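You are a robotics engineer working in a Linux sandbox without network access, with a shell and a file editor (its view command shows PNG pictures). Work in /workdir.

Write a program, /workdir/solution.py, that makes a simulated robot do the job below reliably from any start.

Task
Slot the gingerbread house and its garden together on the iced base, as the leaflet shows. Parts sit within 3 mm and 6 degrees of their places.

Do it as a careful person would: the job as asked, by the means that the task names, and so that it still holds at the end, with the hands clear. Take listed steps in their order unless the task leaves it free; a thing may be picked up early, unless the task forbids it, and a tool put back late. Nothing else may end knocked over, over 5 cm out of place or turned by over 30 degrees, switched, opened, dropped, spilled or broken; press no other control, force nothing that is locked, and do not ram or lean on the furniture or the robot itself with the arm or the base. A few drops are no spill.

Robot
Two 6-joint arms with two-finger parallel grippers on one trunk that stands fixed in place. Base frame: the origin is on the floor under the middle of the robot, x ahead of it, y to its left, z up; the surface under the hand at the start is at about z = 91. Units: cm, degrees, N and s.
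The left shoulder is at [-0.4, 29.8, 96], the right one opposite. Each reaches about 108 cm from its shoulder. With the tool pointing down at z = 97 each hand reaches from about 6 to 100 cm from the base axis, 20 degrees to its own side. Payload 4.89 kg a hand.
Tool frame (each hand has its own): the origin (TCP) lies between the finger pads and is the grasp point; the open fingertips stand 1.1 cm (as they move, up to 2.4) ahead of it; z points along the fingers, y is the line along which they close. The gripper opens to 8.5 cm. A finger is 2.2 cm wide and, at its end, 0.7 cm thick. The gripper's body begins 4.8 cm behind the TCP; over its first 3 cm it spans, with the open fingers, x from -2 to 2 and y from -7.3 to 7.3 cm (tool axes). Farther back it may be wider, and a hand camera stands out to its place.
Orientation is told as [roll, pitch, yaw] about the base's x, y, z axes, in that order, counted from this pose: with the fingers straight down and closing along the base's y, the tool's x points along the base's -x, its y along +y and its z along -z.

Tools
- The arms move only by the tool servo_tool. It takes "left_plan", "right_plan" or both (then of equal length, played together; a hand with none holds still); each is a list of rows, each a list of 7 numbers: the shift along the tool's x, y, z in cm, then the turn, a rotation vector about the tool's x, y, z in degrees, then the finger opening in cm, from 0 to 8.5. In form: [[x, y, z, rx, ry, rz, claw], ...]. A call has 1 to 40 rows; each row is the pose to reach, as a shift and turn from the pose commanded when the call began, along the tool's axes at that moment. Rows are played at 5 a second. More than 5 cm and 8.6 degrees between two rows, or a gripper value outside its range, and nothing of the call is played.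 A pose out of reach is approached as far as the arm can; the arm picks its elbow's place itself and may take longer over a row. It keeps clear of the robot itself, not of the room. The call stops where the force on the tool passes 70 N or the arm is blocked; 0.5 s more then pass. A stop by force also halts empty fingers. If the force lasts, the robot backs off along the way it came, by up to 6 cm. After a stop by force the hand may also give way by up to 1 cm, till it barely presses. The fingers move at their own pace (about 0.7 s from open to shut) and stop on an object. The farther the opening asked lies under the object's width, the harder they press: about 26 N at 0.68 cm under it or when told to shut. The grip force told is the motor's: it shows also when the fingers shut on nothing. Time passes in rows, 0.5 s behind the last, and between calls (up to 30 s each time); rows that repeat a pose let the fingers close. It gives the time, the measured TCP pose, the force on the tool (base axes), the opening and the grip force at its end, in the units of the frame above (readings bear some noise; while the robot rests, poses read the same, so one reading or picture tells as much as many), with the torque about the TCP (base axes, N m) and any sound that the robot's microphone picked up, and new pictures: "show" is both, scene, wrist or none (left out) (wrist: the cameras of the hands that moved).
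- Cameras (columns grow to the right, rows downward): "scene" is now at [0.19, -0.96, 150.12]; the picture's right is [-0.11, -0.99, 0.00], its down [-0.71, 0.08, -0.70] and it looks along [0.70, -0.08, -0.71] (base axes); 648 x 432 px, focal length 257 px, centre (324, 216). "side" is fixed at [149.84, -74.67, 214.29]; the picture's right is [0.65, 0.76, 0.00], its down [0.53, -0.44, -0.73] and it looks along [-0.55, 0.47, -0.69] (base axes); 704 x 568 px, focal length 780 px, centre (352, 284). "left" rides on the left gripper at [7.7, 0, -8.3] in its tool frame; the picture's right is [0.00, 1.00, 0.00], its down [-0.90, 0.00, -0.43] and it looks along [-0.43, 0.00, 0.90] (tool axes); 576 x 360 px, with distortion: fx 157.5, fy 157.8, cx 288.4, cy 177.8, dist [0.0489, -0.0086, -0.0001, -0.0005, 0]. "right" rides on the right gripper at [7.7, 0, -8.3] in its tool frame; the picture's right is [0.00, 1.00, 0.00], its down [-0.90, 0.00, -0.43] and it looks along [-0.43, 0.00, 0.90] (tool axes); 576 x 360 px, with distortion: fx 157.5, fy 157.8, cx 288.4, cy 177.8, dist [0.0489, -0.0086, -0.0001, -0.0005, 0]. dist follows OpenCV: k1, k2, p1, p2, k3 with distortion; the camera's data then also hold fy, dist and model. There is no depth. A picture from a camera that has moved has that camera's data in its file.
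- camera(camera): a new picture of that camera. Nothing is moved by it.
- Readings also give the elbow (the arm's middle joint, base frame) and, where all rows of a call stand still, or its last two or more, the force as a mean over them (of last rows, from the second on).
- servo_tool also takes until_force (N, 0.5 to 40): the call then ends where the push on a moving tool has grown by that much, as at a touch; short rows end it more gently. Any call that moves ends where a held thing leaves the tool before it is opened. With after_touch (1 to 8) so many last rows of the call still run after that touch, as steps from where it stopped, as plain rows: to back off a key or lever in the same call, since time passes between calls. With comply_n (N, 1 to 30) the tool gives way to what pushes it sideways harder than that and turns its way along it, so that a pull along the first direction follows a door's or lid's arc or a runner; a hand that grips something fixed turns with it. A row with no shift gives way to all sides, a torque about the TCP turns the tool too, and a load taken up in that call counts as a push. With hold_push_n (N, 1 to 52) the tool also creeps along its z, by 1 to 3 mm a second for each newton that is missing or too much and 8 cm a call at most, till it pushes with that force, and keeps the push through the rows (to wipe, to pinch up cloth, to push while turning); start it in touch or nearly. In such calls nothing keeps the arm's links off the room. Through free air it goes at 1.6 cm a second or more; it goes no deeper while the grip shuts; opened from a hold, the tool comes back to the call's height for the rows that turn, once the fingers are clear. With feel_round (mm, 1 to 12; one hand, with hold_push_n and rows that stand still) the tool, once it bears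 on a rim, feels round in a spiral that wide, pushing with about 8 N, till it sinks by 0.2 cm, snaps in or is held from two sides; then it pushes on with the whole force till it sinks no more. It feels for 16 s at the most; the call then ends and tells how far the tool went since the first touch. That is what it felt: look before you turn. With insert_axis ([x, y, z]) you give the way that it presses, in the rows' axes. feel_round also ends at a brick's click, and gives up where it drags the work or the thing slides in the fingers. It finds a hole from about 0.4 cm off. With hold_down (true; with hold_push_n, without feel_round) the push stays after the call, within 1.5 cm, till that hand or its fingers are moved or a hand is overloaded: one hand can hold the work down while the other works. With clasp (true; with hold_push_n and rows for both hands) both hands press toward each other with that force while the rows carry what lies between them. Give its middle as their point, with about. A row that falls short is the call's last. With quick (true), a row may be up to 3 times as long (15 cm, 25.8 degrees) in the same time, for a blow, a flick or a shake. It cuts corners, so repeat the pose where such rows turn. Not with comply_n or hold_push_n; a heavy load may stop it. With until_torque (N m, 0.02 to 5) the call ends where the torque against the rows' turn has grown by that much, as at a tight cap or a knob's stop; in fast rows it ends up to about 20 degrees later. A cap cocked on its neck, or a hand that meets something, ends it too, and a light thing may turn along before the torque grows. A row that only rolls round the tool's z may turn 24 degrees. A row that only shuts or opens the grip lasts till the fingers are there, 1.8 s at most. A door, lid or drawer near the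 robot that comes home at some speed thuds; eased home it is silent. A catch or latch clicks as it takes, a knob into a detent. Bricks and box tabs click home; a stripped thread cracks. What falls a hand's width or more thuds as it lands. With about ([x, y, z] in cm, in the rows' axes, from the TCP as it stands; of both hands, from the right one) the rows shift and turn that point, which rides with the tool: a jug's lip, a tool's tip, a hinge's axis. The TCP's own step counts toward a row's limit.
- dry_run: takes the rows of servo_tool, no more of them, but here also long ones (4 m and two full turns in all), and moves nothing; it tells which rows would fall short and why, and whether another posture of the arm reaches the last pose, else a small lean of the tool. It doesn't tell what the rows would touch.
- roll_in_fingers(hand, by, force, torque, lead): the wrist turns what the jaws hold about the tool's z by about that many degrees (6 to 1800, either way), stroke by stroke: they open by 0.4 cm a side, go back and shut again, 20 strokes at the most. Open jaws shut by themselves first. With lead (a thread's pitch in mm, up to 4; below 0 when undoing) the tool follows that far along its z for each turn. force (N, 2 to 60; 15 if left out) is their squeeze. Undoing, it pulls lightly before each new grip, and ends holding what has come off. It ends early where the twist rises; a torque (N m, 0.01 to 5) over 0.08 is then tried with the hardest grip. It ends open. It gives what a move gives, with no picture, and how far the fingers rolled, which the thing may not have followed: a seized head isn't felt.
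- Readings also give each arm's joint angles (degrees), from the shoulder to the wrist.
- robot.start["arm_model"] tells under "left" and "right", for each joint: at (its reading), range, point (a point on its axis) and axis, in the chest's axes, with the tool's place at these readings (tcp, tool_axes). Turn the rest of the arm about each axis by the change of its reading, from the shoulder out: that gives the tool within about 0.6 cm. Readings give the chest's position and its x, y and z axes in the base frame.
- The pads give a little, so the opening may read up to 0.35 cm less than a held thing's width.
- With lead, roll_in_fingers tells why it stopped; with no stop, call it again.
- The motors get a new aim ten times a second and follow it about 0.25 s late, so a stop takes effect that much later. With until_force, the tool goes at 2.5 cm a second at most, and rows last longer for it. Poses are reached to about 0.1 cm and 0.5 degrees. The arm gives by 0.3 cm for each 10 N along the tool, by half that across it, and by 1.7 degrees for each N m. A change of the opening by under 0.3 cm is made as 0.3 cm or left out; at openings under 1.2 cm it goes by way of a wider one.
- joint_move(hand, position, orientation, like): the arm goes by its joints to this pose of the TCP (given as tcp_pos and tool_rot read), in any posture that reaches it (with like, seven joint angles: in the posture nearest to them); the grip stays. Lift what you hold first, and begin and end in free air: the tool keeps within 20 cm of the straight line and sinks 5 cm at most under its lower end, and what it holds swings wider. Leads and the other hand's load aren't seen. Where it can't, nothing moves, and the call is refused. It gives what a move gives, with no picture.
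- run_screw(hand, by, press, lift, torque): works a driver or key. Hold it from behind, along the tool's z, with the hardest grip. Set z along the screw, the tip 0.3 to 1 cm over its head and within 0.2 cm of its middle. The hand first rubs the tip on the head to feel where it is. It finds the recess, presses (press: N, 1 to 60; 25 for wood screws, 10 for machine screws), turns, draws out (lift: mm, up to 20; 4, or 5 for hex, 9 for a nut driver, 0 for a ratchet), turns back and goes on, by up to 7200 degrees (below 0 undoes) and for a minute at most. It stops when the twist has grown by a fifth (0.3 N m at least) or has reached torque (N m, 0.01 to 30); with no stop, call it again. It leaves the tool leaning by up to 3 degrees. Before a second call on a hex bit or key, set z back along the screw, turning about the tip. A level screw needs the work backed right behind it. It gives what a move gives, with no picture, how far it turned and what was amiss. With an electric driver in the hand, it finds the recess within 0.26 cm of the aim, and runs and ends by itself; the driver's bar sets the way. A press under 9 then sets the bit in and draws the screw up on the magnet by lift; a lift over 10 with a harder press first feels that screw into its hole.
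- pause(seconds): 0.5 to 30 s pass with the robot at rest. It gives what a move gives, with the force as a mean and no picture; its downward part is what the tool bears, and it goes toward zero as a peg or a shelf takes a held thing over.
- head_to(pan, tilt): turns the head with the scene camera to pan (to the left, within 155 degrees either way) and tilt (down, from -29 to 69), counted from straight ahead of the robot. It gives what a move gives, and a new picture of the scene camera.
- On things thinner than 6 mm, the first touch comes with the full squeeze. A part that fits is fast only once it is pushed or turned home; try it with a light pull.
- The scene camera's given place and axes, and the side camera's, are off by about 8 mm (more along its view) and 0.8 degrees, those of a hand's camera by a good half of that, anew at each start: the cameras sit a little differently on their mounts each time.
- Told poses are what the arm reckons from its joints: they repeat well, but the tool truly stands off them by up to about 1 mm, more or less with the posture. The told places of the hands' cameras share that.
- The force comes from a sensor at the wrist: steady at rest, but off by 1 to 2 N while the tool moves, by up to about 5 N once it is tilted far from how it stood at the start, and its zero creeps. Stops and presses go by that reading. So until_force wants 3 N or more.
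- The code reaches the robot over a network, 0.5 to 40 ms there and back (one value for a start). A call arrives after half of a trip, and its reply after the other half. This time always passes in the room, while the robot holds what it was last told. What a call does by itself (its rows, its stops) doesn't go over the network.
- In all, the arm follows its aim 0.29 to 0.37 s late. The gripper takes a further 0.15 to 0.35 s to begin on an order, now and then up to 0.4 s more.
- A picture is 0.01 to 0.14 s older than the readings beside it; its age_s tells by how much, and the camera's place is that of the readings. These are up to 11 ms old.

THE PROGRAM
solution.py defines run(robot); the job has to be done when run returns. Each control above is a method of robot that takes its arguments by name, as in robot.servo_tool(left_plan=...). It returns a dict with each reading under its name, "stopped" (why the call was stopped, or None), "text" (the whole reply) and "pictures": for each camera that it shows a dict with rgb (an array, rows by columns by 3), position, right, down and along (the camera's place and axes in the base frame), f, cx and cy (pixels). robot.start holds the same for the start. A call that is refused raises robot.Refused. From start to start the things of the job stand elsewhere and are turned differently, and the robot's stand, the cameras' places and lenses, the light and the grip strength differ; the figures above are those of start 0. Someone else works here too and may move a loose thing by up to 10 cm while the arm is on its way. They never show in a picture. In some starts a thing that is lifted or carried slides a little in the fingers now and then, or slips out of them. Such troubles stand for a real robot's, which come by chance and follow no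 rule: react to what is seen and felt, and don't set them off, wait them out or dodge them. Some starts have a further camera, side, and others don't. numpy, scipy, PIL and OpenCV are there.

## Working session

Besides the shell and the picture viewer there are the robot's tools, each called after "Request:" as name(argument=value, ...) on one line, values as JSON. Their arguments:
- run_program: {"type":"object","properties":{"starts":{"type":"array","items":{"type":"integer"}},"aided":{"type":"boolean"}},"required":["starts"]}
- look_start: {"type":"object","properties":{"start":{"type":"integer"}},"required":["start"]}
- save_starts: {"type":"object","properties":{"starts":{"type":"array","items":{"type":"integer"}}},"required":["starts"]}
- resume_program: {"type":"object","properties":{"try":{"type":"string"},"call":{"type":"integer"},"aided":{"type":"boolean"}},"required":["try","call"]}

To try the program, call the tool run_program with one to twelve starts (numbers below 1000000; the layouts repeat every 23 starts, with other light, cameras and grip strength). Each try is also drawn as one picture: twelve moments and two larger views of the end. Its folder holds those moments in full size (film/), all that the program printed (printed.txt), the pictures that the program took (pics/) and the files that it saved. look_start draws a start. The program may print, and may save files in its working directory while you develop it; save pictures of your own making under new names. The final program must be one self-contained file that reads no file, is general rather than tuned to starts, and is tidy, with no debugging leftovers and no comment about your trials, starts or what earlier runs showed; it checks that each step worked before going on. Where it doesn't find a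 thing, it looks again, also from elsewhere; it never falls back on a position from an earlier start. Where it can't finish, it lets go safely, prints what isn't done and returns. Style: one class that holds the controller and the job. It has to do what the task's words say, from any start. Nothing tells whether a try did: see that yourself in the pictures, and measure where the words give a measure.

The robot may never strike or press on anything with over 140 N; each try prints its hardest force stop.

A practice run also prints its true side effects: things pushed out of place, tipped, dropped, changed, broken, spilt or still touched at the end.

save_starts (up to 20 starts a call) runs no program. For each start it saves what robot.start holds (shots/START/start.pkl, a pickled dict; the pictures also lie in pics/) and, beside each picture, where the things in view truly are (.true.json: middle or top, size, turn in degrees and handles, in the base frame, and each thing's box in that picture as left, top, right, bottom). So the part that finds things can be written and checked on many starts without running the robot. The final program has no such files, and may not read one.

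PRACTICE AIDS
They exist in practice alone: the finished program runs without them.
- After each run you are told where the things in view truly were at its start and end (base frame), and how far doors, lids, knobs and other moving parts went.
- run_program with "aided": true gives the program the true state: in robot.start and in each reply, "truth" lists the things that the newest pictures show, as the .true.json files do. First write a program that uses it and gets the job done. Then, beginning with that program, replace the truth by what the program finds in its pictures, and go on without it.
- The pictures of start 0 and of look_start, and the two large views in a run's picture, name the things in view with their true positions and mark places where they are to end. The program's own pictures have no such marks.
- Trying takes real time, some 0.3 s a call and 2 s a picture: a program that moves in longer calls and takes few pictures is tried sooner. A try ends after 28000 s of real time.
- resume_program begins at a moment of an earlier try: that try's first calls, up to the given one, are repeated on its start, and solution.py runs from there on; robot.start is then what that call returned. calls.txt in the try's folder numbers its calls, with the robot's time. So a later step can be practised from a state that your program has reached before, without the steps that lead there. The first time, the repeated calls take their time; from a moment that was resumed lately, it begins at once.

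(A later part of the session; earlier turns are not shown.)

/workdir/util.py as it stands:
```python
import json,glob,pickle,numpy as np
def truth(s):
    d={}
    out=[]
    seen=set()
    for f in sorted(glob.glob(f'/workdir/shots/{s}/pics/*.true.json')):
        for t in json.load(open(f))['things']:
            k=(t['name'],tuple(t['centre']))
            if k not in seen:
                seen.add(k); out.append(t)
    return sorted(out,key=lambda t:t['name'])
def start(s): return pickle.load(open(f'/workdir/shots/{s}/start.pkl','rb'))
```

View /workdir/pics/m0.png

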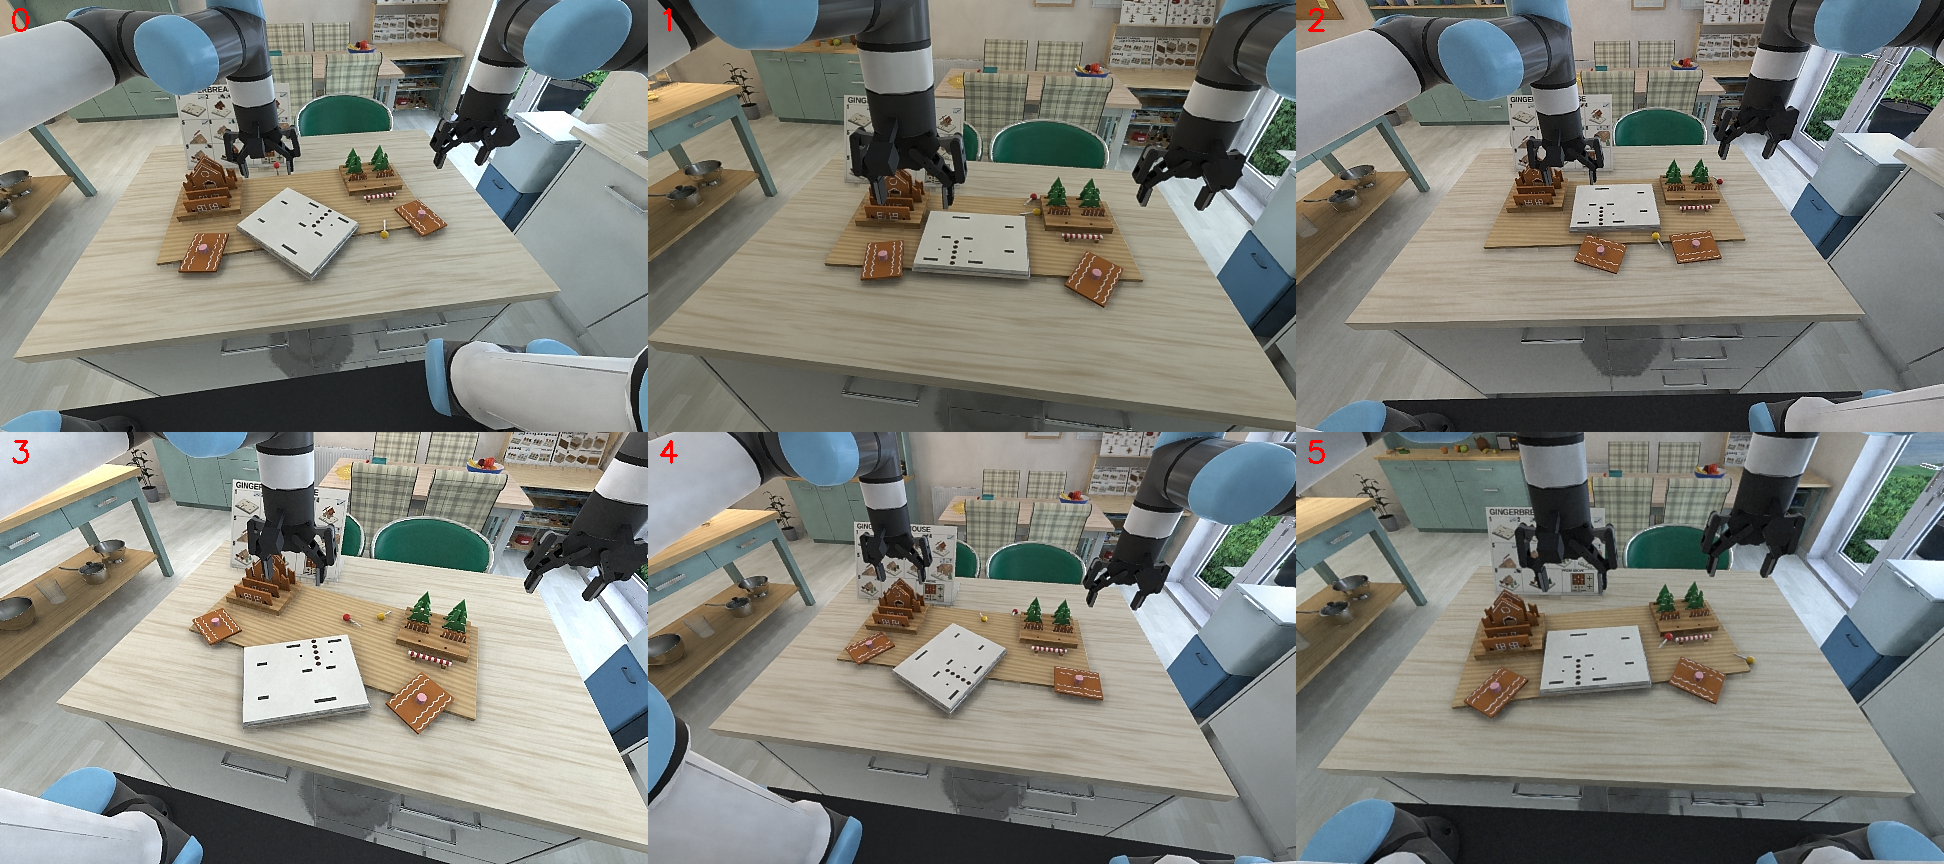

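View /workdir/pics/m1.png

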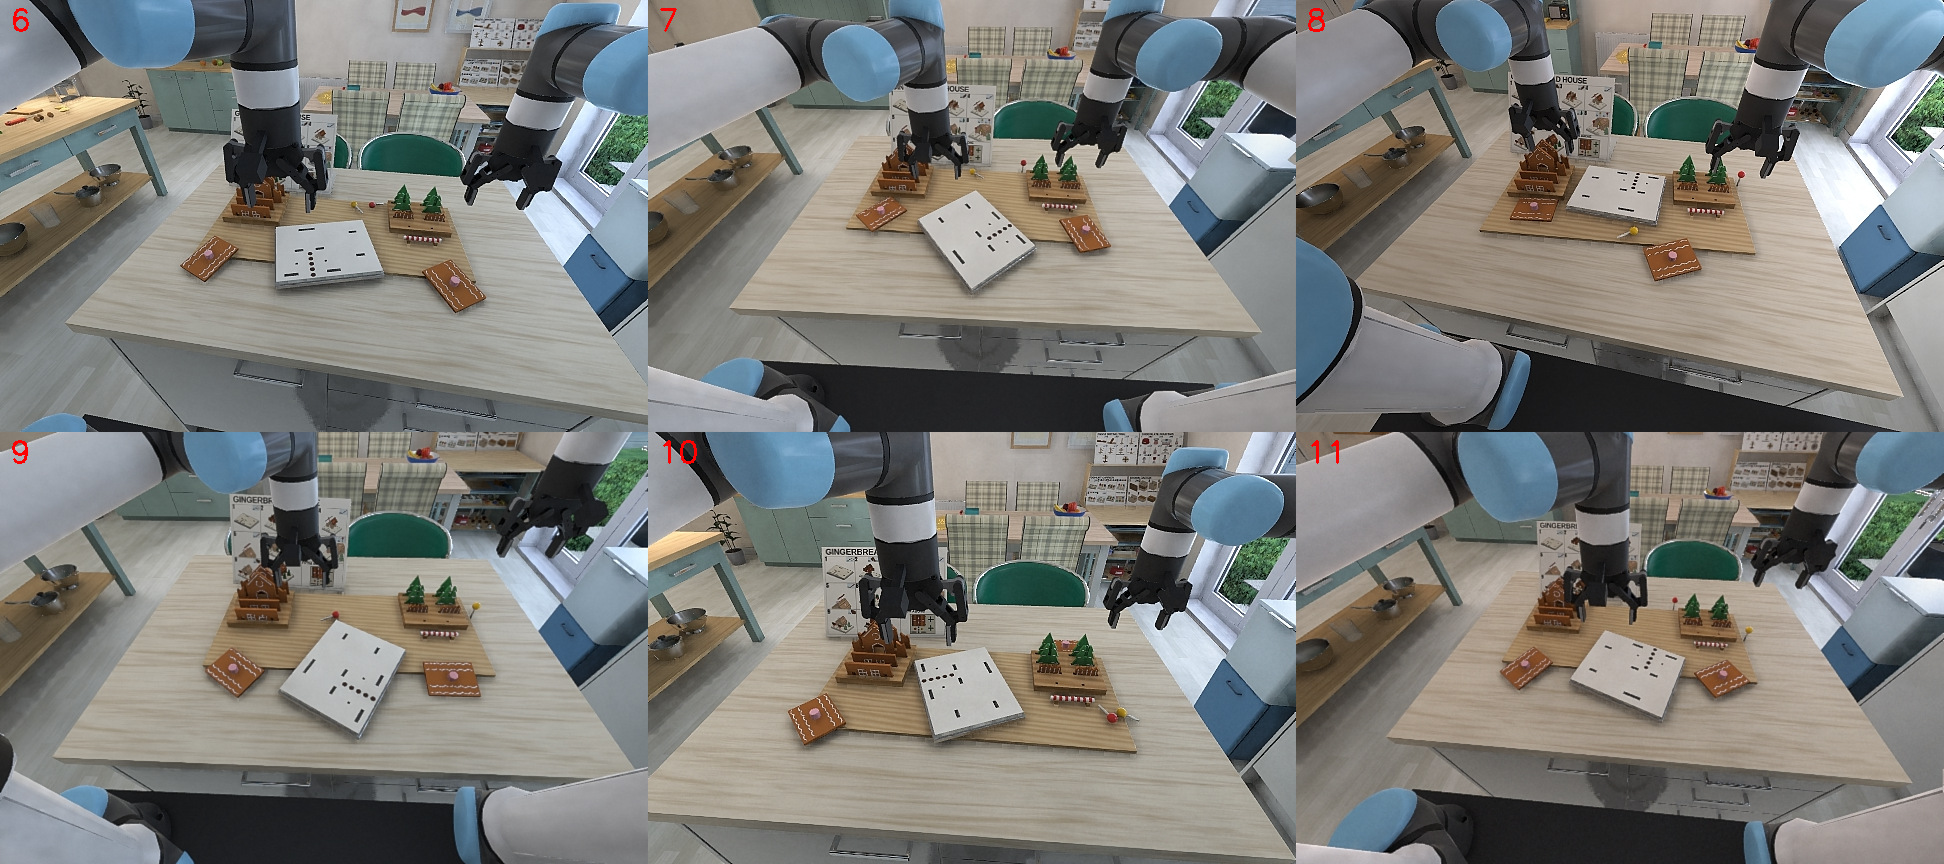

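View /workdir/pics/m2.png

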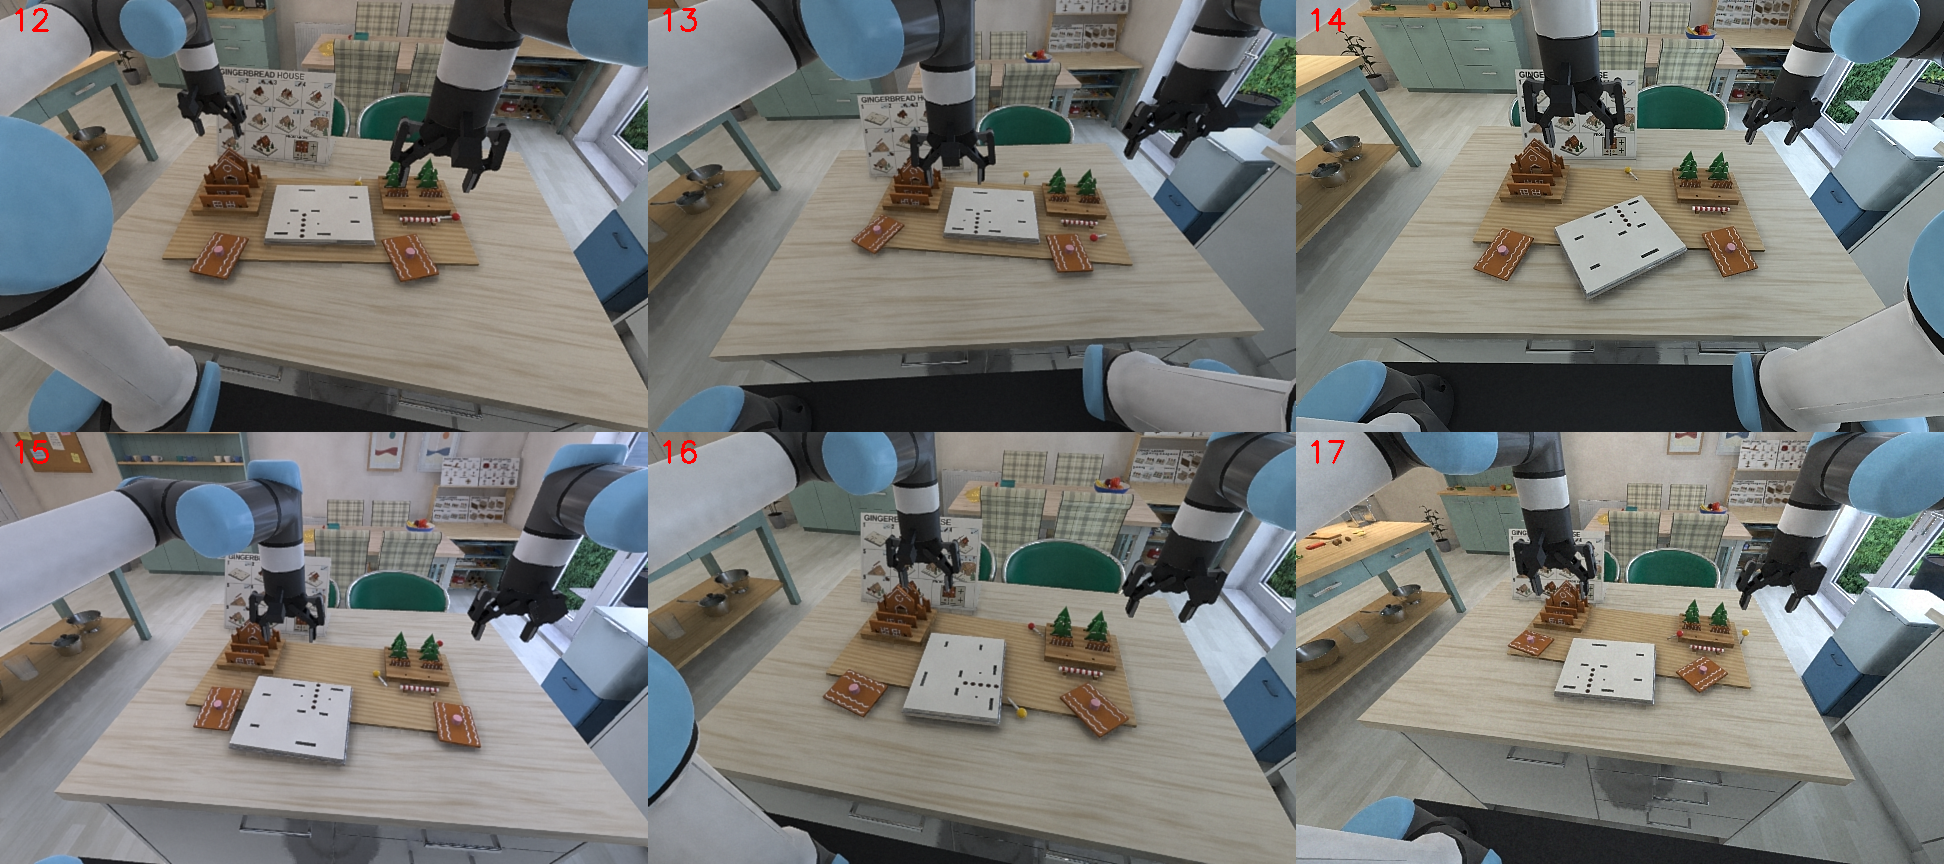

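View /workdir/pics/m3.png

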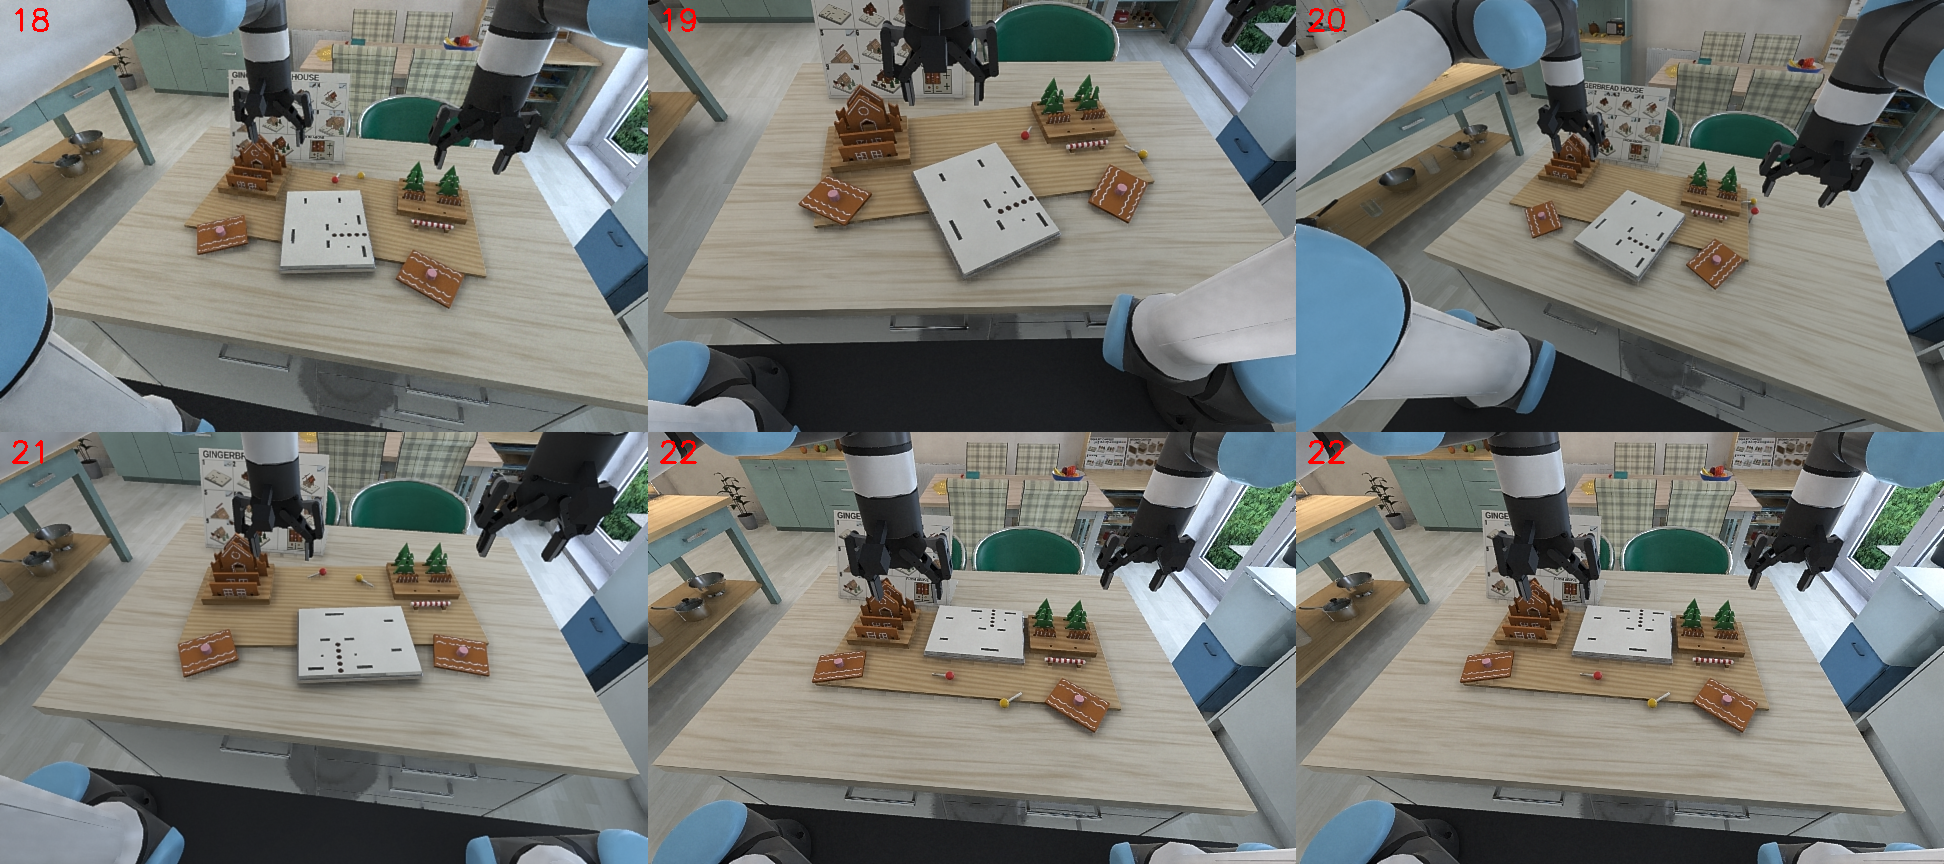

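```bash
cd /workdir; python3 -c "
from util import *
for s in range(23):
    T=truth(s)
    g=[t for t in T if t['name']=='door gable'][0]
    print('==',s,'doorgable',g['centre'],g['yaw'], len(T))
    for t in T:
        if any(k in t['name'] for k in ('base','roof','lolli')): print('   ',t['name'],t['centre'],t['yaw'],t['tilt'],t['foot_top_z'])
"

```

```text
== 0 doorgable [71.3, 28.0, 99.1] -86.0 16
    gingerbread roof [46.6, 26.1, 93.5] -97.0 0 [92.2, 94.8]
    gingerbread roof [52.2, -37.9, 93.5] -70.0 0 [92.2, 94.8]
    iced base [52.3, 0.2, 93.4] 46.0 0 [92.2, 94.6]
    red lollipop [81.2, 6.3, 94.2] 178.0 0 [91.0, 97.4]
    yellow lollipop [48.7, -25.5, 92.5] 42.0 102 [90.4, 94.6]
== 1 doorgable [80.4, 34.1, 99.1] -87.0 16
    gingerbread roof [56.7, 30.2, 93.5] -76.0 0 [92.2, 94.8]
    gingerbread roof [57.1, -22.8, 93.4] 60.0 8 [91.0, 95.9]
    iced base [65.8, 7.9, 93.4] -88.0 0 [92.2, 94.6]
    red lollipop [88.3, -7.8, 93.0] 52.0 80 [91.3, 94.7]
    yellow lollipop [81.2, -7.7, 93.0] 8.0 80 [91.3, 94.7]
== 2 doorgable [78.0, 29.2, 99.1] -89.0 16
    gingerbread roof [48.5, 5.5, 93.1] -20.0 6 [91.0, 95.1]
    gingerbread roof [50.3, -22.2, 93.1] 7.0 9 [91.0, 95.2]
    iced base [68.5, 1.5, 93.4] -89.0 0 [92.2, 94.6]
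    red lollipop [85.6, -39.5, 91.8] -104.0 80 [89.8, 93.8]
    yellow lollipop [52.2, -11.9, 92.5] 121.0 66 [90.2, 94.8]
== 3 doorgable [78.1, 38.5, 99.1] -99.0 16
    gingerbread roof [57.2, 46.8, 93.5] 141.0 0 [92.2, 94.8]
    gingerbread roof [44.0, -11.9, 93.5] -127.0 8 [91.0, 95.9]
    iced base [44.4, 17.0, 93.2] 113.0 3 [91.0, 95.3]
    red lollipop [68.5, 8.3, 93.0] 156.0 80 [91.3, 94.7]
    yellow lollipop [73.9, -1.2, 93.0] -123.0 80 [91.3, 94.7]
== 4 doorgable [76.6, 37.3, 99.1] -92.0 16
    gingerbread roof [57.0, 41.7, 93.5] 50.0 0 [92.2, 94.8]
    gingerbread roof [50.5, -24.4, 93.5] 175.0 0 [92.2, 94.8]
    iced base [53.4, 13.4, 93.4] -29.0 0 [92.2, 94.6]
    red lollipop [82.7, -5.9, 92.6] -66.0 106 [90.3, 95.0]
    yellow lollipop [78.2, 6.1, 93.0] -67.0 80 [91.3, 94.7]
== 5 doorgable [62.7, 36.5, 99.1] -79.0 16
    gingerbread roof [40.0, 33.8, 93.5] 64.0 0 [92.2, 94.8]
    gingerbread roof [45.6, -18.9, 93.4] -25.0 8 [91.0, 95.7]
    iced base [52.1, 9.6, 93.4] -82.0 0 [92.2, 94.6]
    red lollipop [59.6, -11.2, 93.0] 51.0 80 [91.3, 94.7]
    yellow lollipop [54.0, -33.6, 92.6] -25.0 104 [90.2, 95.0]
== 6 doorgable [80.7, 36.0, 99.1] -89.0 16
    gingerbread roof [53.3, 41.8, 93.3] 68.0 8 [91.0, 95.7]
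    gingerbread roof [54.0, -25.4, 93.3] 122.0 7 [91.0, 95.5]
    iced base [60.6, 9.6, 93.4] -73.0 0 [92.2, 94.6]
    red lollipop [87.1, -5.5, 93.0] -145.0 80 [91.3, 94.7]
    yellow lollipop [83.8, 1.3, 93.0] 132.0 80 [91.3, 94.7]
== 7 doorgable [76.3, 29.6, 99.1] -92.0 16
    gingerbread roof [57.1, 33.1, 93.5] -131.0 0 [92.2, 94.8]
    gingerbread roof [51.5, -30.5, 93.5] 105.0 0 [92.2, 94.8]
    iced base [48.8, 2.7, 93.4] 39.0 4 [91.0, 95.7]
    red lollipop [83.1, -15.0, 94.2] -167.0 0 [91.0, 97.4]
    yellow lollipop [79.5, 2.9, 93.0] 147.0 80 [91.3, 94.7]
== 8 doorgable [68.7, 43.2, 99.1] -85.0 16
    gingerbread roof [52.9, 40.3, 93.5] 7.0 0 [92.2, 94.8]
    gingerbread roof [42.1, -3.6, 93.0] -154.0 6 [91.0, 95.1]
    iced base [64.7, 15.5, 93.4] 87.0 0 [92.2, 94.6]
    red lollipop [78.5, -24.5, 94.2] 119.0 0 [91.0, 97.4]
    yellow lollipop [48.1, 9.6, 93.0] 32.0 80 [91.3, 94.7]
== 9 doorgable [71.2, 23.8, 99.1] -90.0 16
    gingerbread roof [43.3, 26.8, 93.3] 145.0 7 [91.0, 95.5]
    gingerbread roof [42.8, -30.8, 93.2] -180.0 10 [91.0, 95.3]
    iced base [43.9, -3.1, 93.3] -30.0 4 [91.0, 95.7]
    red lollipop [65.6, 1.5, 93.0] 23.0 80 [91.3, 94.7]
    yellow lollipop [68.6, -44.4, 94.2] -3.0 0 [91.0, 97.4]
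== 10 doorgable [71.7, 33.1, 99.1] -92.0 16
    gingerbread roof [48.3, 42.5, 93.5] -46.0 0 [92.2, 94.8]
    gingerbread roof [82.3, -24.2, 93.0] 1.0 7 [91.0, 94.9]
    iced base [60.6, 6.8, 93.4] -158.0 0 [92.2, 94.6]
    red lollipop [54.1, -29.5, 93.0] -69.0 80 [91.3, 94.7]
    yellow lollipop [54.0, -34.8, 92.5] 175.0 66 [90.2, 94.8]
== 11 doorgable [76.9, 29.6, 99.1] -91.0 16
    gingerbread roof [49.0, 33.4, 93.3] 54.0 7 [91.0, 95.5]
    gingerbread roof [50.0, -26.5, 93.5] 30.0 0 [92.2, 94.8]
    iced base [49.9, 1.4, 93.4] 69.0 4 [91.0, 95.7]
    red lollipop [84.8, -14.6, 94.2] -61.0 0 [91.0, 97.4]
    yellow lollipop [68.8, -38.5, 94.2] 1.0 0 [91.0, 97.4]
== 12 doorgable [65.0, 41.9, 99.1] -81.0 16
    gingerbread roof [40.8, 35.6, 93.5] 87.0 0 [92.2, 94.8]
    gingerbread roof [48.3, -11.4, 93.5] 112.0 0 [92.2, 94.8]
    iced base [59.2, 13.2, 93.4] -81.0 0 [92.2, 94.6]
    red lollipop [64.0, -22.6, 93.0] 5.0 80 [91.3, 94.7]
    yellow lollipop [76.1, 3.7, 93.0] -94.0 80 [91.3, 94.7]
== 13 doorgable [72.6, 16.6, 99.1] -98.0 16
    gingerbread roof [52.6, 26.6, 93.5] 58.0 0 [92.2, 94.8]
    gingerbread roof [42.5, -29.7, 93.5] 90.0 0 [92.2, 94.8]
    iced base [59.0, -9.3, 93.4] -98.0 0 [92.2, 94.6]
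    red lollipop [47.5, -40.6, 93.0] -161.0 80 [91.3, 94.7]
    yellow lollipop [75.9, -23.7, 94.2] -46.0 0 [91.0, 97.4]
== 14 doorgable [68.8, 26.4, 99.1] -91.0 16
    gingerbread roof [39.2, 29.3, 93.1] -109.0 6 [91.0, 95.2]
    gingerbread roof [40.7, -30.2, 93.4] 105.0 8 [91.0, 95.8]
    iced base [43.4, -0.6, 93.4] 119.0 0 [92.2, 94.6]
    red lollipop [75.3, -36.4, 93.8] 88.0 32 [90.5, 97.1]
    yellow lollipop [72.2, -4.9, 93.0] 129.0 80 [91.3, 94.7]
== 15 doorgable [75.2, 30.1, 99.1] -94.0 16
    gingerbread roof [48.9, 33.3, 93.4] -93.0 10 [91.0, 95.9]
    gingerbread roof [48.4, -31.4, 93.5] -98.0 0 [92.2, 94.8]
    iced base [47.4, 11.4, 93.3] 85.0 6 [91.0, 95.7]
    red lollipop [79.7, -34.7, 94.2] -160.0 0 [91.0, 97.4]
    yellow lollipop [63.7, -13.0, 93.0] 125.0 80 [91.3, 94.7]
== 16 doorgable [73.2, 36.5, 99.1] -92.0 16
    gingerbread roof [42.8, 38.6, 93.0] -16.0 6 [91.0, 95.0]
    gingerbread roof [48.1, -20.3, 93.5] -50.0 0 [92.2, 94.8]
    iced base [53.0, 13.6, 93.4] 2.0 0 [92.2, 94.6]
    red lollipop [75.7, -6.1, 93.0] 137.0 80 [91.3, 94.7]
    yellow lollipop [45.2, -2.0, 92.4] -64.0 97 [90.5, 94.2]
== 17 doorgable [83.7, 33.3, 99.1] -94.0 16
    gingerbread roof [64.5, 40.7, 93.5] 163.0 0 [92.2, 94.8]
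    gingerbread roof [56.8, -18.1, 93.5] -139.0 0 [92.2, 94.8]
    iced base [54.7, 11.1, 93.3] -90.0 5 [91.0, 95.6]
    red lollipop [72.3, -10.1, 94.3] 173.0 52 [91.4, 97.2]
    yellow lollipop [74.7, -34.4, 94.2] 142.0 0 [91.0, 97.4]
== 18 doorgable [77.5, 37.6, 99.1] -93.0 16
    gingerbread roof [50.2, 39.2, 93.3] -156.0 8 [91.0, 95.6]
    gingerbread roof [45.1, -14.8, 93.1] 154.0 7 [91.0, 95.2]
    iced base [56.8, 12.1, 93.4] 11.0 0 [92.2, 94.6]
    red lollipop [80.4, 12.0, 93.0] -99.0 80 [91.3, 94.7]
    yellow lollipop [84.2, 4.4, 92.5] -85.0 66 [90.2, 94.8]
== 19 doorgable [65.0, 24.9, 99.1] -81.0 16
    gingerbread roof [44.5, 30.0, 93.5] -27.0 0 [92.2, 94.8]
    gingerbread roof [45.6, -35.5, 93.3] -125.0 7 [91.0, 95.5]
    iced base [42.4, -3.3, 93.4] 25.0 4 [91.0, 95.7]
    red lollipop [66.8, -16.6, 93.0] -117.0 80 [91.3, 94.7]
    yellow lollipop [59.4, -43.9, 92.6] 15.0 104 [90.4, 94.8]
== 20 doorgable [76.9, 53.1, 99.1] -89.0 16
    gingerbread roof [47.5, 48.7, 93.1] 134.0 6 [91.0, 95.3]
    gingerbread roof [48.5, -6.2, 93.1] 61.0 6 [91.0, 95.2]
    iced base [52.0, 19.3, 93.4] -15.0 0 [92.2, 94.6]
    red lollipop [69.4, -15.3, 94.2] 82.0 0 [91.0, 97.4]
    yellow lollipop [78.4, -14.5, 92.5] -112.0 101 [90.4, 94.5]
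== 21 doorgable [71.2, 32.8, 99.1] -82.0 16
    gingerbread roof [42.6, 33.2, 93.2] -151.0 8 [91.0, 95.4]
    gingerbread roof [49.5, -29.2, 93.0] -5.0 7 [91.0, 95.1]
    iced base [49.9, -2.7, 93.4] -81.0 0 [92.2, 94.6]
    red lollipop [76.8, 10.3, 93.0] 29.0 80 [91.3, 94.7]
    yellow lollipop [74.9, -4.7, 93.0] 151.0 80 [91.3, 94.7]
== 22 doorgable [68.2, 32.6, 99.1] -92.0 16
    gingerbread roof [48.7, 40.9, 93.5] -167.0 0 [92.2, 94.8]
    gingerbread roof [40.9, -23.1, 93.5] 145.0 0 [92.2, 94.8]
    iced base [64.8, 3.3, 93.4] 88.0 0 [92.2, 94.6]
    red lollipop [47.1, 11.6, 93.0] -9.0 80 [91.3, 94.7]
    yellow lollipop [40.9, -6.7, 92.5] -140.0 100 [90.3, 94.7]
```

Request:
look_start(start=12)

```text
t: 0.0
left_tcp_pos: [58.35, 37.47, 116.83]
left_tool_rot: [0.0, 0.0, 0.0]
left_contact_force: [0.0, 0.0, 0.0]
left_wrist_torque: [0.0, 0.0, 0.0]
left_finger_gap: 8.51
left_grip_force: 0.1
left_joint angles: [-9.8, 2.3, 0.0, 84.0, 86.3, 90.0, -9.8]
left_elbow: [7.81, 41.61, 138.49]
right_tcp_pos: [37.76, -8.95, 124.09]
right_tool_rot: [0.0, 0.0, 0.0]
right_contact_force: [0.0, 0.0, 0.0]
right_wrist_torque: [0.0, 0.0, 0.0]
right_finger_gap: 8.51
right_grip_force: 0.0
right_joint angles: [29.2, -5.5, 0.0, 80.7, 75.3, 90.0, 29.2]
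right_elbow: [2.08, -43.41, 138.3]
chest position: [-0.0, -0.0, 96.01]
chest axes: [[1.0, 0.0, 0.0], [0.0, 1.0, 0.0], [0.0, 0.0, 1.0]]
head pan, tilt: [10.6, 44.4]
pictures: runs/003_start12/pics/000_scene.png, runs/003_start12/pics/000_right.png, runs/003_start12/pics/000_left.png
```

```bash
cd /workdir; python3 -c "
from util import *
import cv2
im=start(12)['pictures']['scene']['rgb'][:,:,::-1]
cv2.imwrite('pics/a.png',cv2.resize(im[50:300,150:490],None,fx=4,fy=4,interpolation=cv2.INTER_CUBIC))
print(start(12)['pictures']['scene'].keys())
p=start(12)['pictures']['scene']
def ray(u,v): return p['along']+p['right']*(u-p['cx'])/p['f']+p['down']*(v-p['cy'])/p['f']
for uv in [(220,160),(332,164)]:
    d=ray(*uv); print(p['position']+d*(91-p['position'][2])/d[2])
for uv in [(218,68),(335,70)]:
    d=ray(*uv); print([ (x,(p['position']+d*(x-p['position'][0])/d[0]).round(1)) for x in (85,90)])
"

```

```text
dict_keys(['position', 'right', 'down', 'along', 'f', 'cx', 'cy', 'age_s', 'rgb'])
[80.89550608 54.61412772 91.        ]
[85.79927413 14.78037282 91.        ]
[(85, array([ 85. ,  49.2, 120.9])), (90, array([ 90. ,  52. , 119.2]))]
[(85, array([ 85. ,  14.4, 122.4])), (90, array([ 90. ,  15.2, 120.8]))]
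```

View /workdir/pics/a.png

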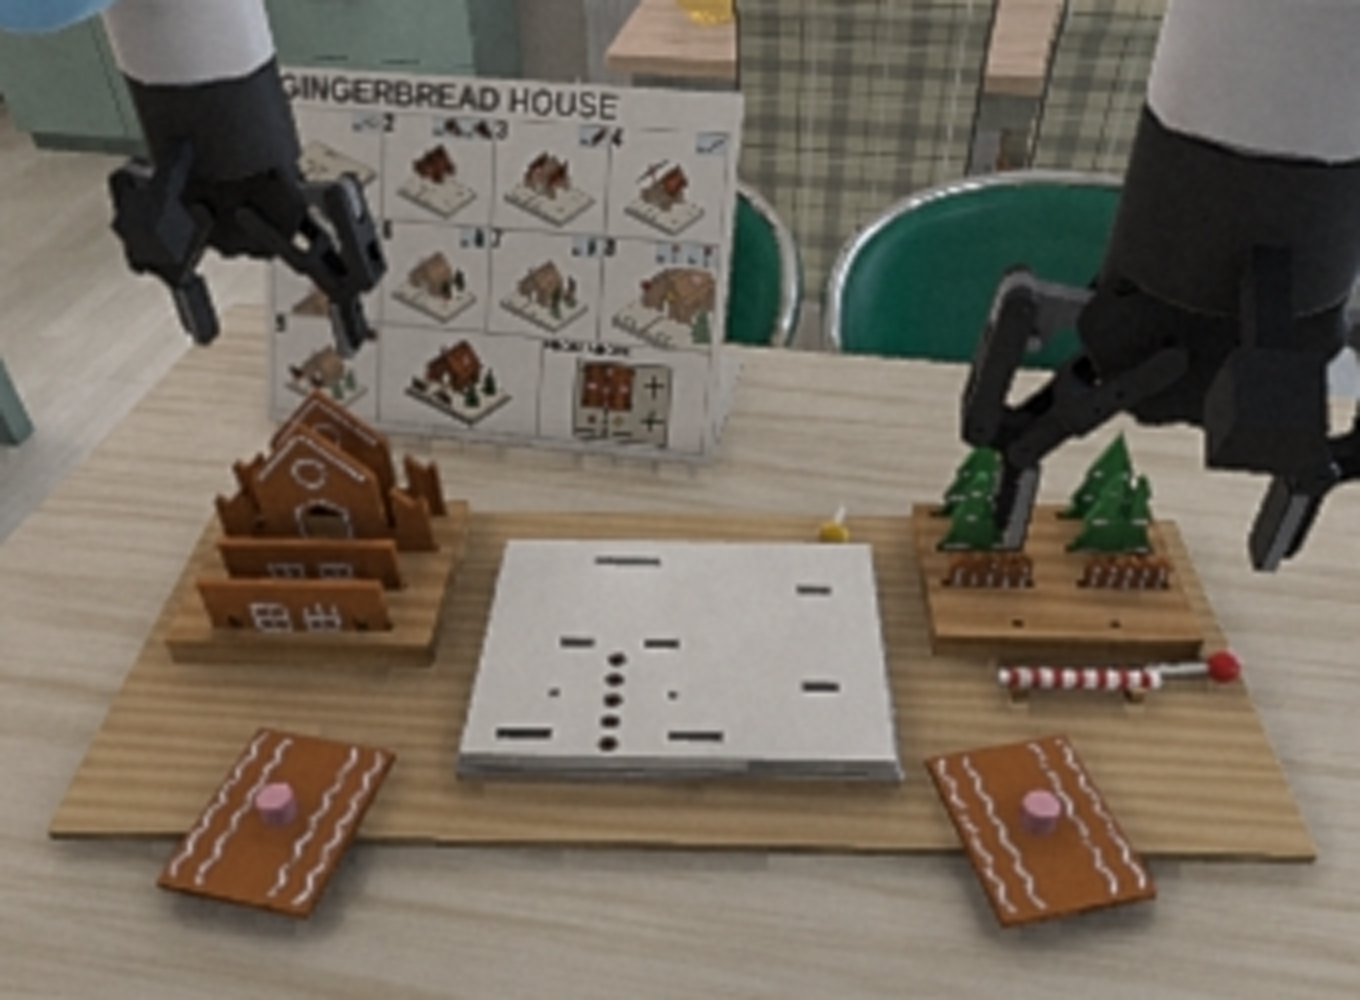

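View /workdir/runs/003_start12/pics/000_scene.png

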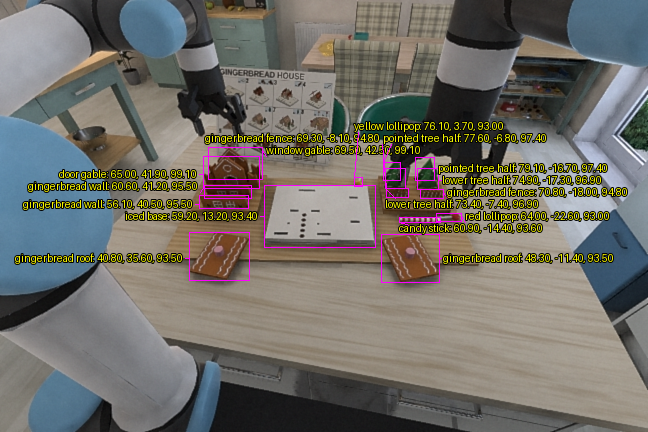

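```bash
cd /workdir; cat > lib0.py <<'E'
import numpy as np, pickle, cv2
from scipy.spatial.transform import Rotation as Rot
R0=np.diag([-1.,1,-1])
def rpy(r,p,y): return Rot.from_euler('xyz',[r,p,y],degrees=True).as_matrix()@R0
class Ex:
    def __init__(s,robot):
        s.r=robot; s.last=robot.start; s.gap={'left':8.5,'right':8.5}; s.n=0; s.log=[]
    def pose(s,h):
        return np.array(s.last[h+'_tcp_pos']), rpy(*s.last[h+'_tool_rot'])
    def move(s,h,p,R=None,gap=None,step=4.0,**kw):
        p0,Ra=s.pose(h)
        if R is None: R=Ra
        if gap is not None: s.gap[h]=gap
        d=Ra.T@(np.array(p,float)-p0); w=Rot.from_matrix(Ra.T@R).as_rotvec(degrees=True)
        n=int(max(np.ceil(np.linalg.norm(d)/step),np.ceil(np.linalg.norm(w)/8),1))
        n=min(n,39)
        rows=[list(d*k/n)+list(w*k/n)+[s.gap[h]] for k in range(1,n+1)]
        rows.append(rows[-1])
        s.last=s.r.servo_tool(**{h+'_plan':[[float(x) for x in r] for r in rows]},**kw)
        p1,R1=s.pose(h)
        print(h,'->',np.round(p,2),'err',np.round(p1-p,2),np.round(Rot.from_matrix(R1@R.T).as_rotvec(degrees=True),1),s.last['stopped'],s.last[h+'_contact_force'],s.last[h+'_joint angles'])
        return s.last
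    def snap(s,h,name):
        r=s.r.camera(camera=h)
        p=r['pictures'][h]
        s.log.append(dict(name=name,pic=p,pose=s.pose(h) if h in s.gap else None,hand=h,truth=r.get('truth')))
        pickle.dump(s.log,open('log.pkl','wb'))
        return p
    def camat(s,h,c,R,**kw):
        return s.move(h,np.array(c)-R@np.array([7.7,0,-8.3]),R,**kw)
E
cat lib0.py > solution.py; cat >> solution.py <<'E'
def run(robot):
    e=Ex(robot)
    e.move('right',[40,-35,128],rpy(0,0,0))
    print(e.last['text'])
    e.move('left',[55,30,125],rpy(0,0,0),gap=8.5)
    # board frame
    yaw=9
    c,s=np.cos(np.radians(yaw)),np.sin(np.radians(yaw))
    O=np.array([83.3,34.7,91]); F=np.array([c,s,0]); L=np.array([-s,c,0])
    R=rpy(0,-55,yaw)
    for name,dl,dz,dist in [('l0',0,26,19),('l1',-10,26,15),('l2',10,26,15)]:
        e.camat('left',O+L*dl-F*(dist-5)+[0,0,dz],R)
        e.snap('left',name)
    e.camat('left',O-L*12-F*14+[0,0,26],R)
    e.camat('left',O-L*16-F*14+[0,0,17],R)
    e.snap('left','l3')
    e.camat('left',O-L*16-F*20+[0,0,26],R)
    e.move('left',[55,30,125],rpy(0,0,0),gap=8.5)
    e.snap('scene','scene')
    print(robot.camera(camera='left').keys())
E
```

```text
(no output)
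```

Request:
run_program(starts=[12], aided=true)

```text
start 12: the program ran to its end; ended at 17 s after 15 calls; force stops 0; side effects: none; picture: runs/004_start12/film.png
truly, at the start (base frame, cm): iced base middle [59.2, 13.2, 93.4], turned -81.0 degrees; window gable middle [69.5, 42.5, 99.1], turned -81.0 degrees; door gable middle [65.0, 41.9, 99.1], turned -81.0 degrees; gingerbread wall middle [60.6, 41.2, 95.5], turned -81.0 degrees; gingerbread roof middle [40.8, 35.6, 93.5], turned 87.0 degrees; gingerbread wall middle [56.1, 40.5, 95.5], turned -81.0 degrees; gingerbread roof middle [48.3, -11.4, 93.5], turned 112.0 degrees; candy stick middle [60.9, -14.4, 93.6], turned 9.0 degrees; lower tree half middle [73.4, -7.4, 96.9], turned -81.0 degrees; lower tree half middle [74.9, -17.3, 96.9], turned -81.0 degrees; pointed tree half middle [77.6, -6.8, 97.4], turned -81.0 degrees; pointed tree half middle [79.1, -16.7, 97.4], turned -81.0 degrees; gingerbread fence middle [69.3, -8.1, 94.8], turned -81.0 degrees; gingerbread fence middle [70.8, -18.0, 94.8], turned -81.0 degrees; red lollipop middle [64.0, -22.6, 93.0], turned 5.0 degrees; yellow lollipop middle [76.1, 3.7, 93.0], turned -94.0 degrees
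truly, at the end (base frame, cm): iced base middle [59.2, 13.2, 93.4], turned -81.0 degrees; window gable middle [69.5, 42.5, 99.1], turned -81.0 degrees; door gable middle [65.0, 41.9, 99.1], turned -81.0 degrees; gingerbread wall middle [60.6, 41.2, 95.5], turned -81.0 degrees; gingerbread roof middle [40.8, 35.6, 93.5], turned 87.0 degrees; gingerbread wall middle [56.1, 40.5, 95.5], turned -81.0 degrees; gingerbread roof middle [48.3, -11.4, 93.5], turned 112.0 degrees; candy stick middle [60.9, -14.4, 93.6], turned 9.0 degrees; lower tree half middle [73.4, -7.4, 96.9], turned -81.0 degrees; lower tree half middle [74.9, -17.3, 96.9], turned -81.0 degrees; pointed tree half middle [77.6, -6.8, 97.4], turned -81.0 degrees; pointed tree half middle [79.1, -16.7, 97.4], turned -81.0 degrees; gingerbread fence middle [69.3, -8.1, 94.8], turned -81.0 degrees; gingerbread fence middle [70.8, -18.0, 94.8], turned -81.0 degrees; red lollipop middle [64.0, -22.6, 93.0], turned 5.0 degrees; yellow lollipop middle [76.1, 3.7, 93.0], turned -94.0 degrees
right -> [ 40 -35 128] err [ 0.02 -0.04 -0.01] [0.1 0.  0. ] None [0.1, 0.3, -0.1] [-11.2, -18.9, 0.0, 84.9, 66.0, 89.9, -11.2]
t: 2.2
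left_tcp_pos: [58.37, 37.46, 116.83]
left_tool_rot: [0.0, 0.0, 0.0]
left_contact_force: [0.0, 0.0, -0.3]
left_wrist_torque: [0.0, -0.02, 0.0]
left_finger_gap: 8.51
left_grip_force: 0.0
left_joint angles: [-9.8, 2.3, 0.0, 84.0, 86.3, 90.0, -9.8]
left_elbow: [7.81, 41.61, 138.49]
right_tcp_pos: [40.02, -35.04, 127.99]
right_tool_rot: [0.1, 0.0, 0.0]
right_contact_force: [0.1, 0.3, -0.1]
right_wrist_torque: [-0.05, 0.02, -0.01]
right_finger_gap: 8.51
right_grip_force: 0.0
right_joint angles: [-11.2, -18.9, 0.0, 84.9, 66.0, 89.9, -11.2]
right_elbow: [-7.4, -38.6, 136.21]
right joints allow a turn about the tool's z of: [180.0, -160.0]
chest position: [-0.0, -0.0, 96.01]
chest axes: [[1.0, 0.0, 0.0], [0.0, 1.0, 0.0], [0.0, 0.0, 1.0]]
head pan, tilt: [10.6, 44.4]
left -> [ 55  30 125] err [-0.03 -0.01  0.03] [ 0.1 -0.1  0. ] None [0.2, 0.1, 0.0] [-1.6, 1.2, 0.0, 72.9, 74.2, 90.0, -1.6]
left -> [ 80.55  34.26 118.55] err [ 0.02  0.01 -0.05] [-0.3  0.1  0.1] None [-3.8, -2.0, 1.9] [-2.7, 15.8, 0.0, 93.1, 163.6, 95.1, 3.9]
left -> [ 86.06  25.01 118.55] err [-0.05 -0.   -0.1 ] [0.2 0.  0. ] None [-4.2, -1.7, 1.7] [6.3, 25.8, 0.0, 78.9, 158.7, 102.7, 8.8]
left -> [ 82.94  44.77 118.55] err [0.07 0.03 0.02] [ 0.1 -0.1 -0. ] None [-4.1, -1.6, 1.5] [-13.2, 17.6, 0.0, 90.6, 163.2, 86.5, -2.5]
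left -> [ 82.43  22.41 118.55] err [-0.01 -0.07  0.01] [ 0.1 -0.1 -0. ] None [-3.9, -1.7, 1.9] [9.2, 22.3, 0.0, 83.9, 159.9, 104.9, 10.5]
left -> [ 83.05  18.46 109.55] err [-0.11  0.03  0.02] [ 0.1  0.  -0. ] None [-3.7, -1.5, 1.7] [12.6, 29.2, 0.0, 87.5, 169.7, 107.5, 12.7]
left -> [ 77.13  17.52 118.55] err [ 0.05 -0.01  0.1 ] [ 0.1  0.  -0. ] None [-3.4, -1.9, 1.6] [14.9, 18.5, 0.0, 88.9, 159.9, 109.3, 14.2]
left -> [ 55  30 125] err [-0.05  0.05  0.02] [-0.3  0.  -0.1] None [0.2, -0.4, -0.3] [-1.9, 1.2, 0.0, 73.0, 74.1, 89.7, -2.0]
dict_keys(['stopped', 'text', 'taken', 'truth', 'pictures'])
```

```bash
cd /workdir; ls -R runs/004_start12; cat runs/004_start12/calls.txt | head -30; python3 -c "
import pickle,cv2
L=pickle.load(open('runs/004_start12/log.pkl','rb'))
for l in L[:4]:
    im=l['pic']['rgb'][::-1,::-1,::-1]
    cv2.imwrite('pics/'+l['name']+'.png',cv2.resize(im,None,fx=3,fy=3,interpolation=cv2.INTER_LANCZOS4))
"
```

```text
runs/004_start12:
calls.txt
film
film.png
log.pkl
pics
printed.txt
solution.py

runs/004_start12/film:
00_0s.png
01_0s.png
02_6s.png
03_6s.png
04_12s.png
05_12s.png
06_17s.png
07_17s.png
08_17s.png
09_17s.png
10_17s.png
11_17s.png

runs/004_start12/pics:
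000_left.json
000_left.png
000_right.json
000_right.png
000_scene.json
000_scene.png
005_left.json
005_left.png
007_left.json
007_left.png
009_left.json
009_left.png
013_left.json
013_left.png
017_scene.json
017_scene.png
018_left.json
018_left.png
1 2.2 s servo_tool
2 3.6 s servo_tool
3 6.0 s servo_tool
4 6.0 s camera
5 7.6 s servo_tool
6 7.7 s camera
7 9.5 s servo_tool
8 9.5 s camera
9 11.6 s servo_tool
10 13.0 s servo_tool
11 13.0 s camera
12 14.4 s servo_tool
13 16.7 s servo_tool
14 16.7 s camera
15 16.8 s camera
```

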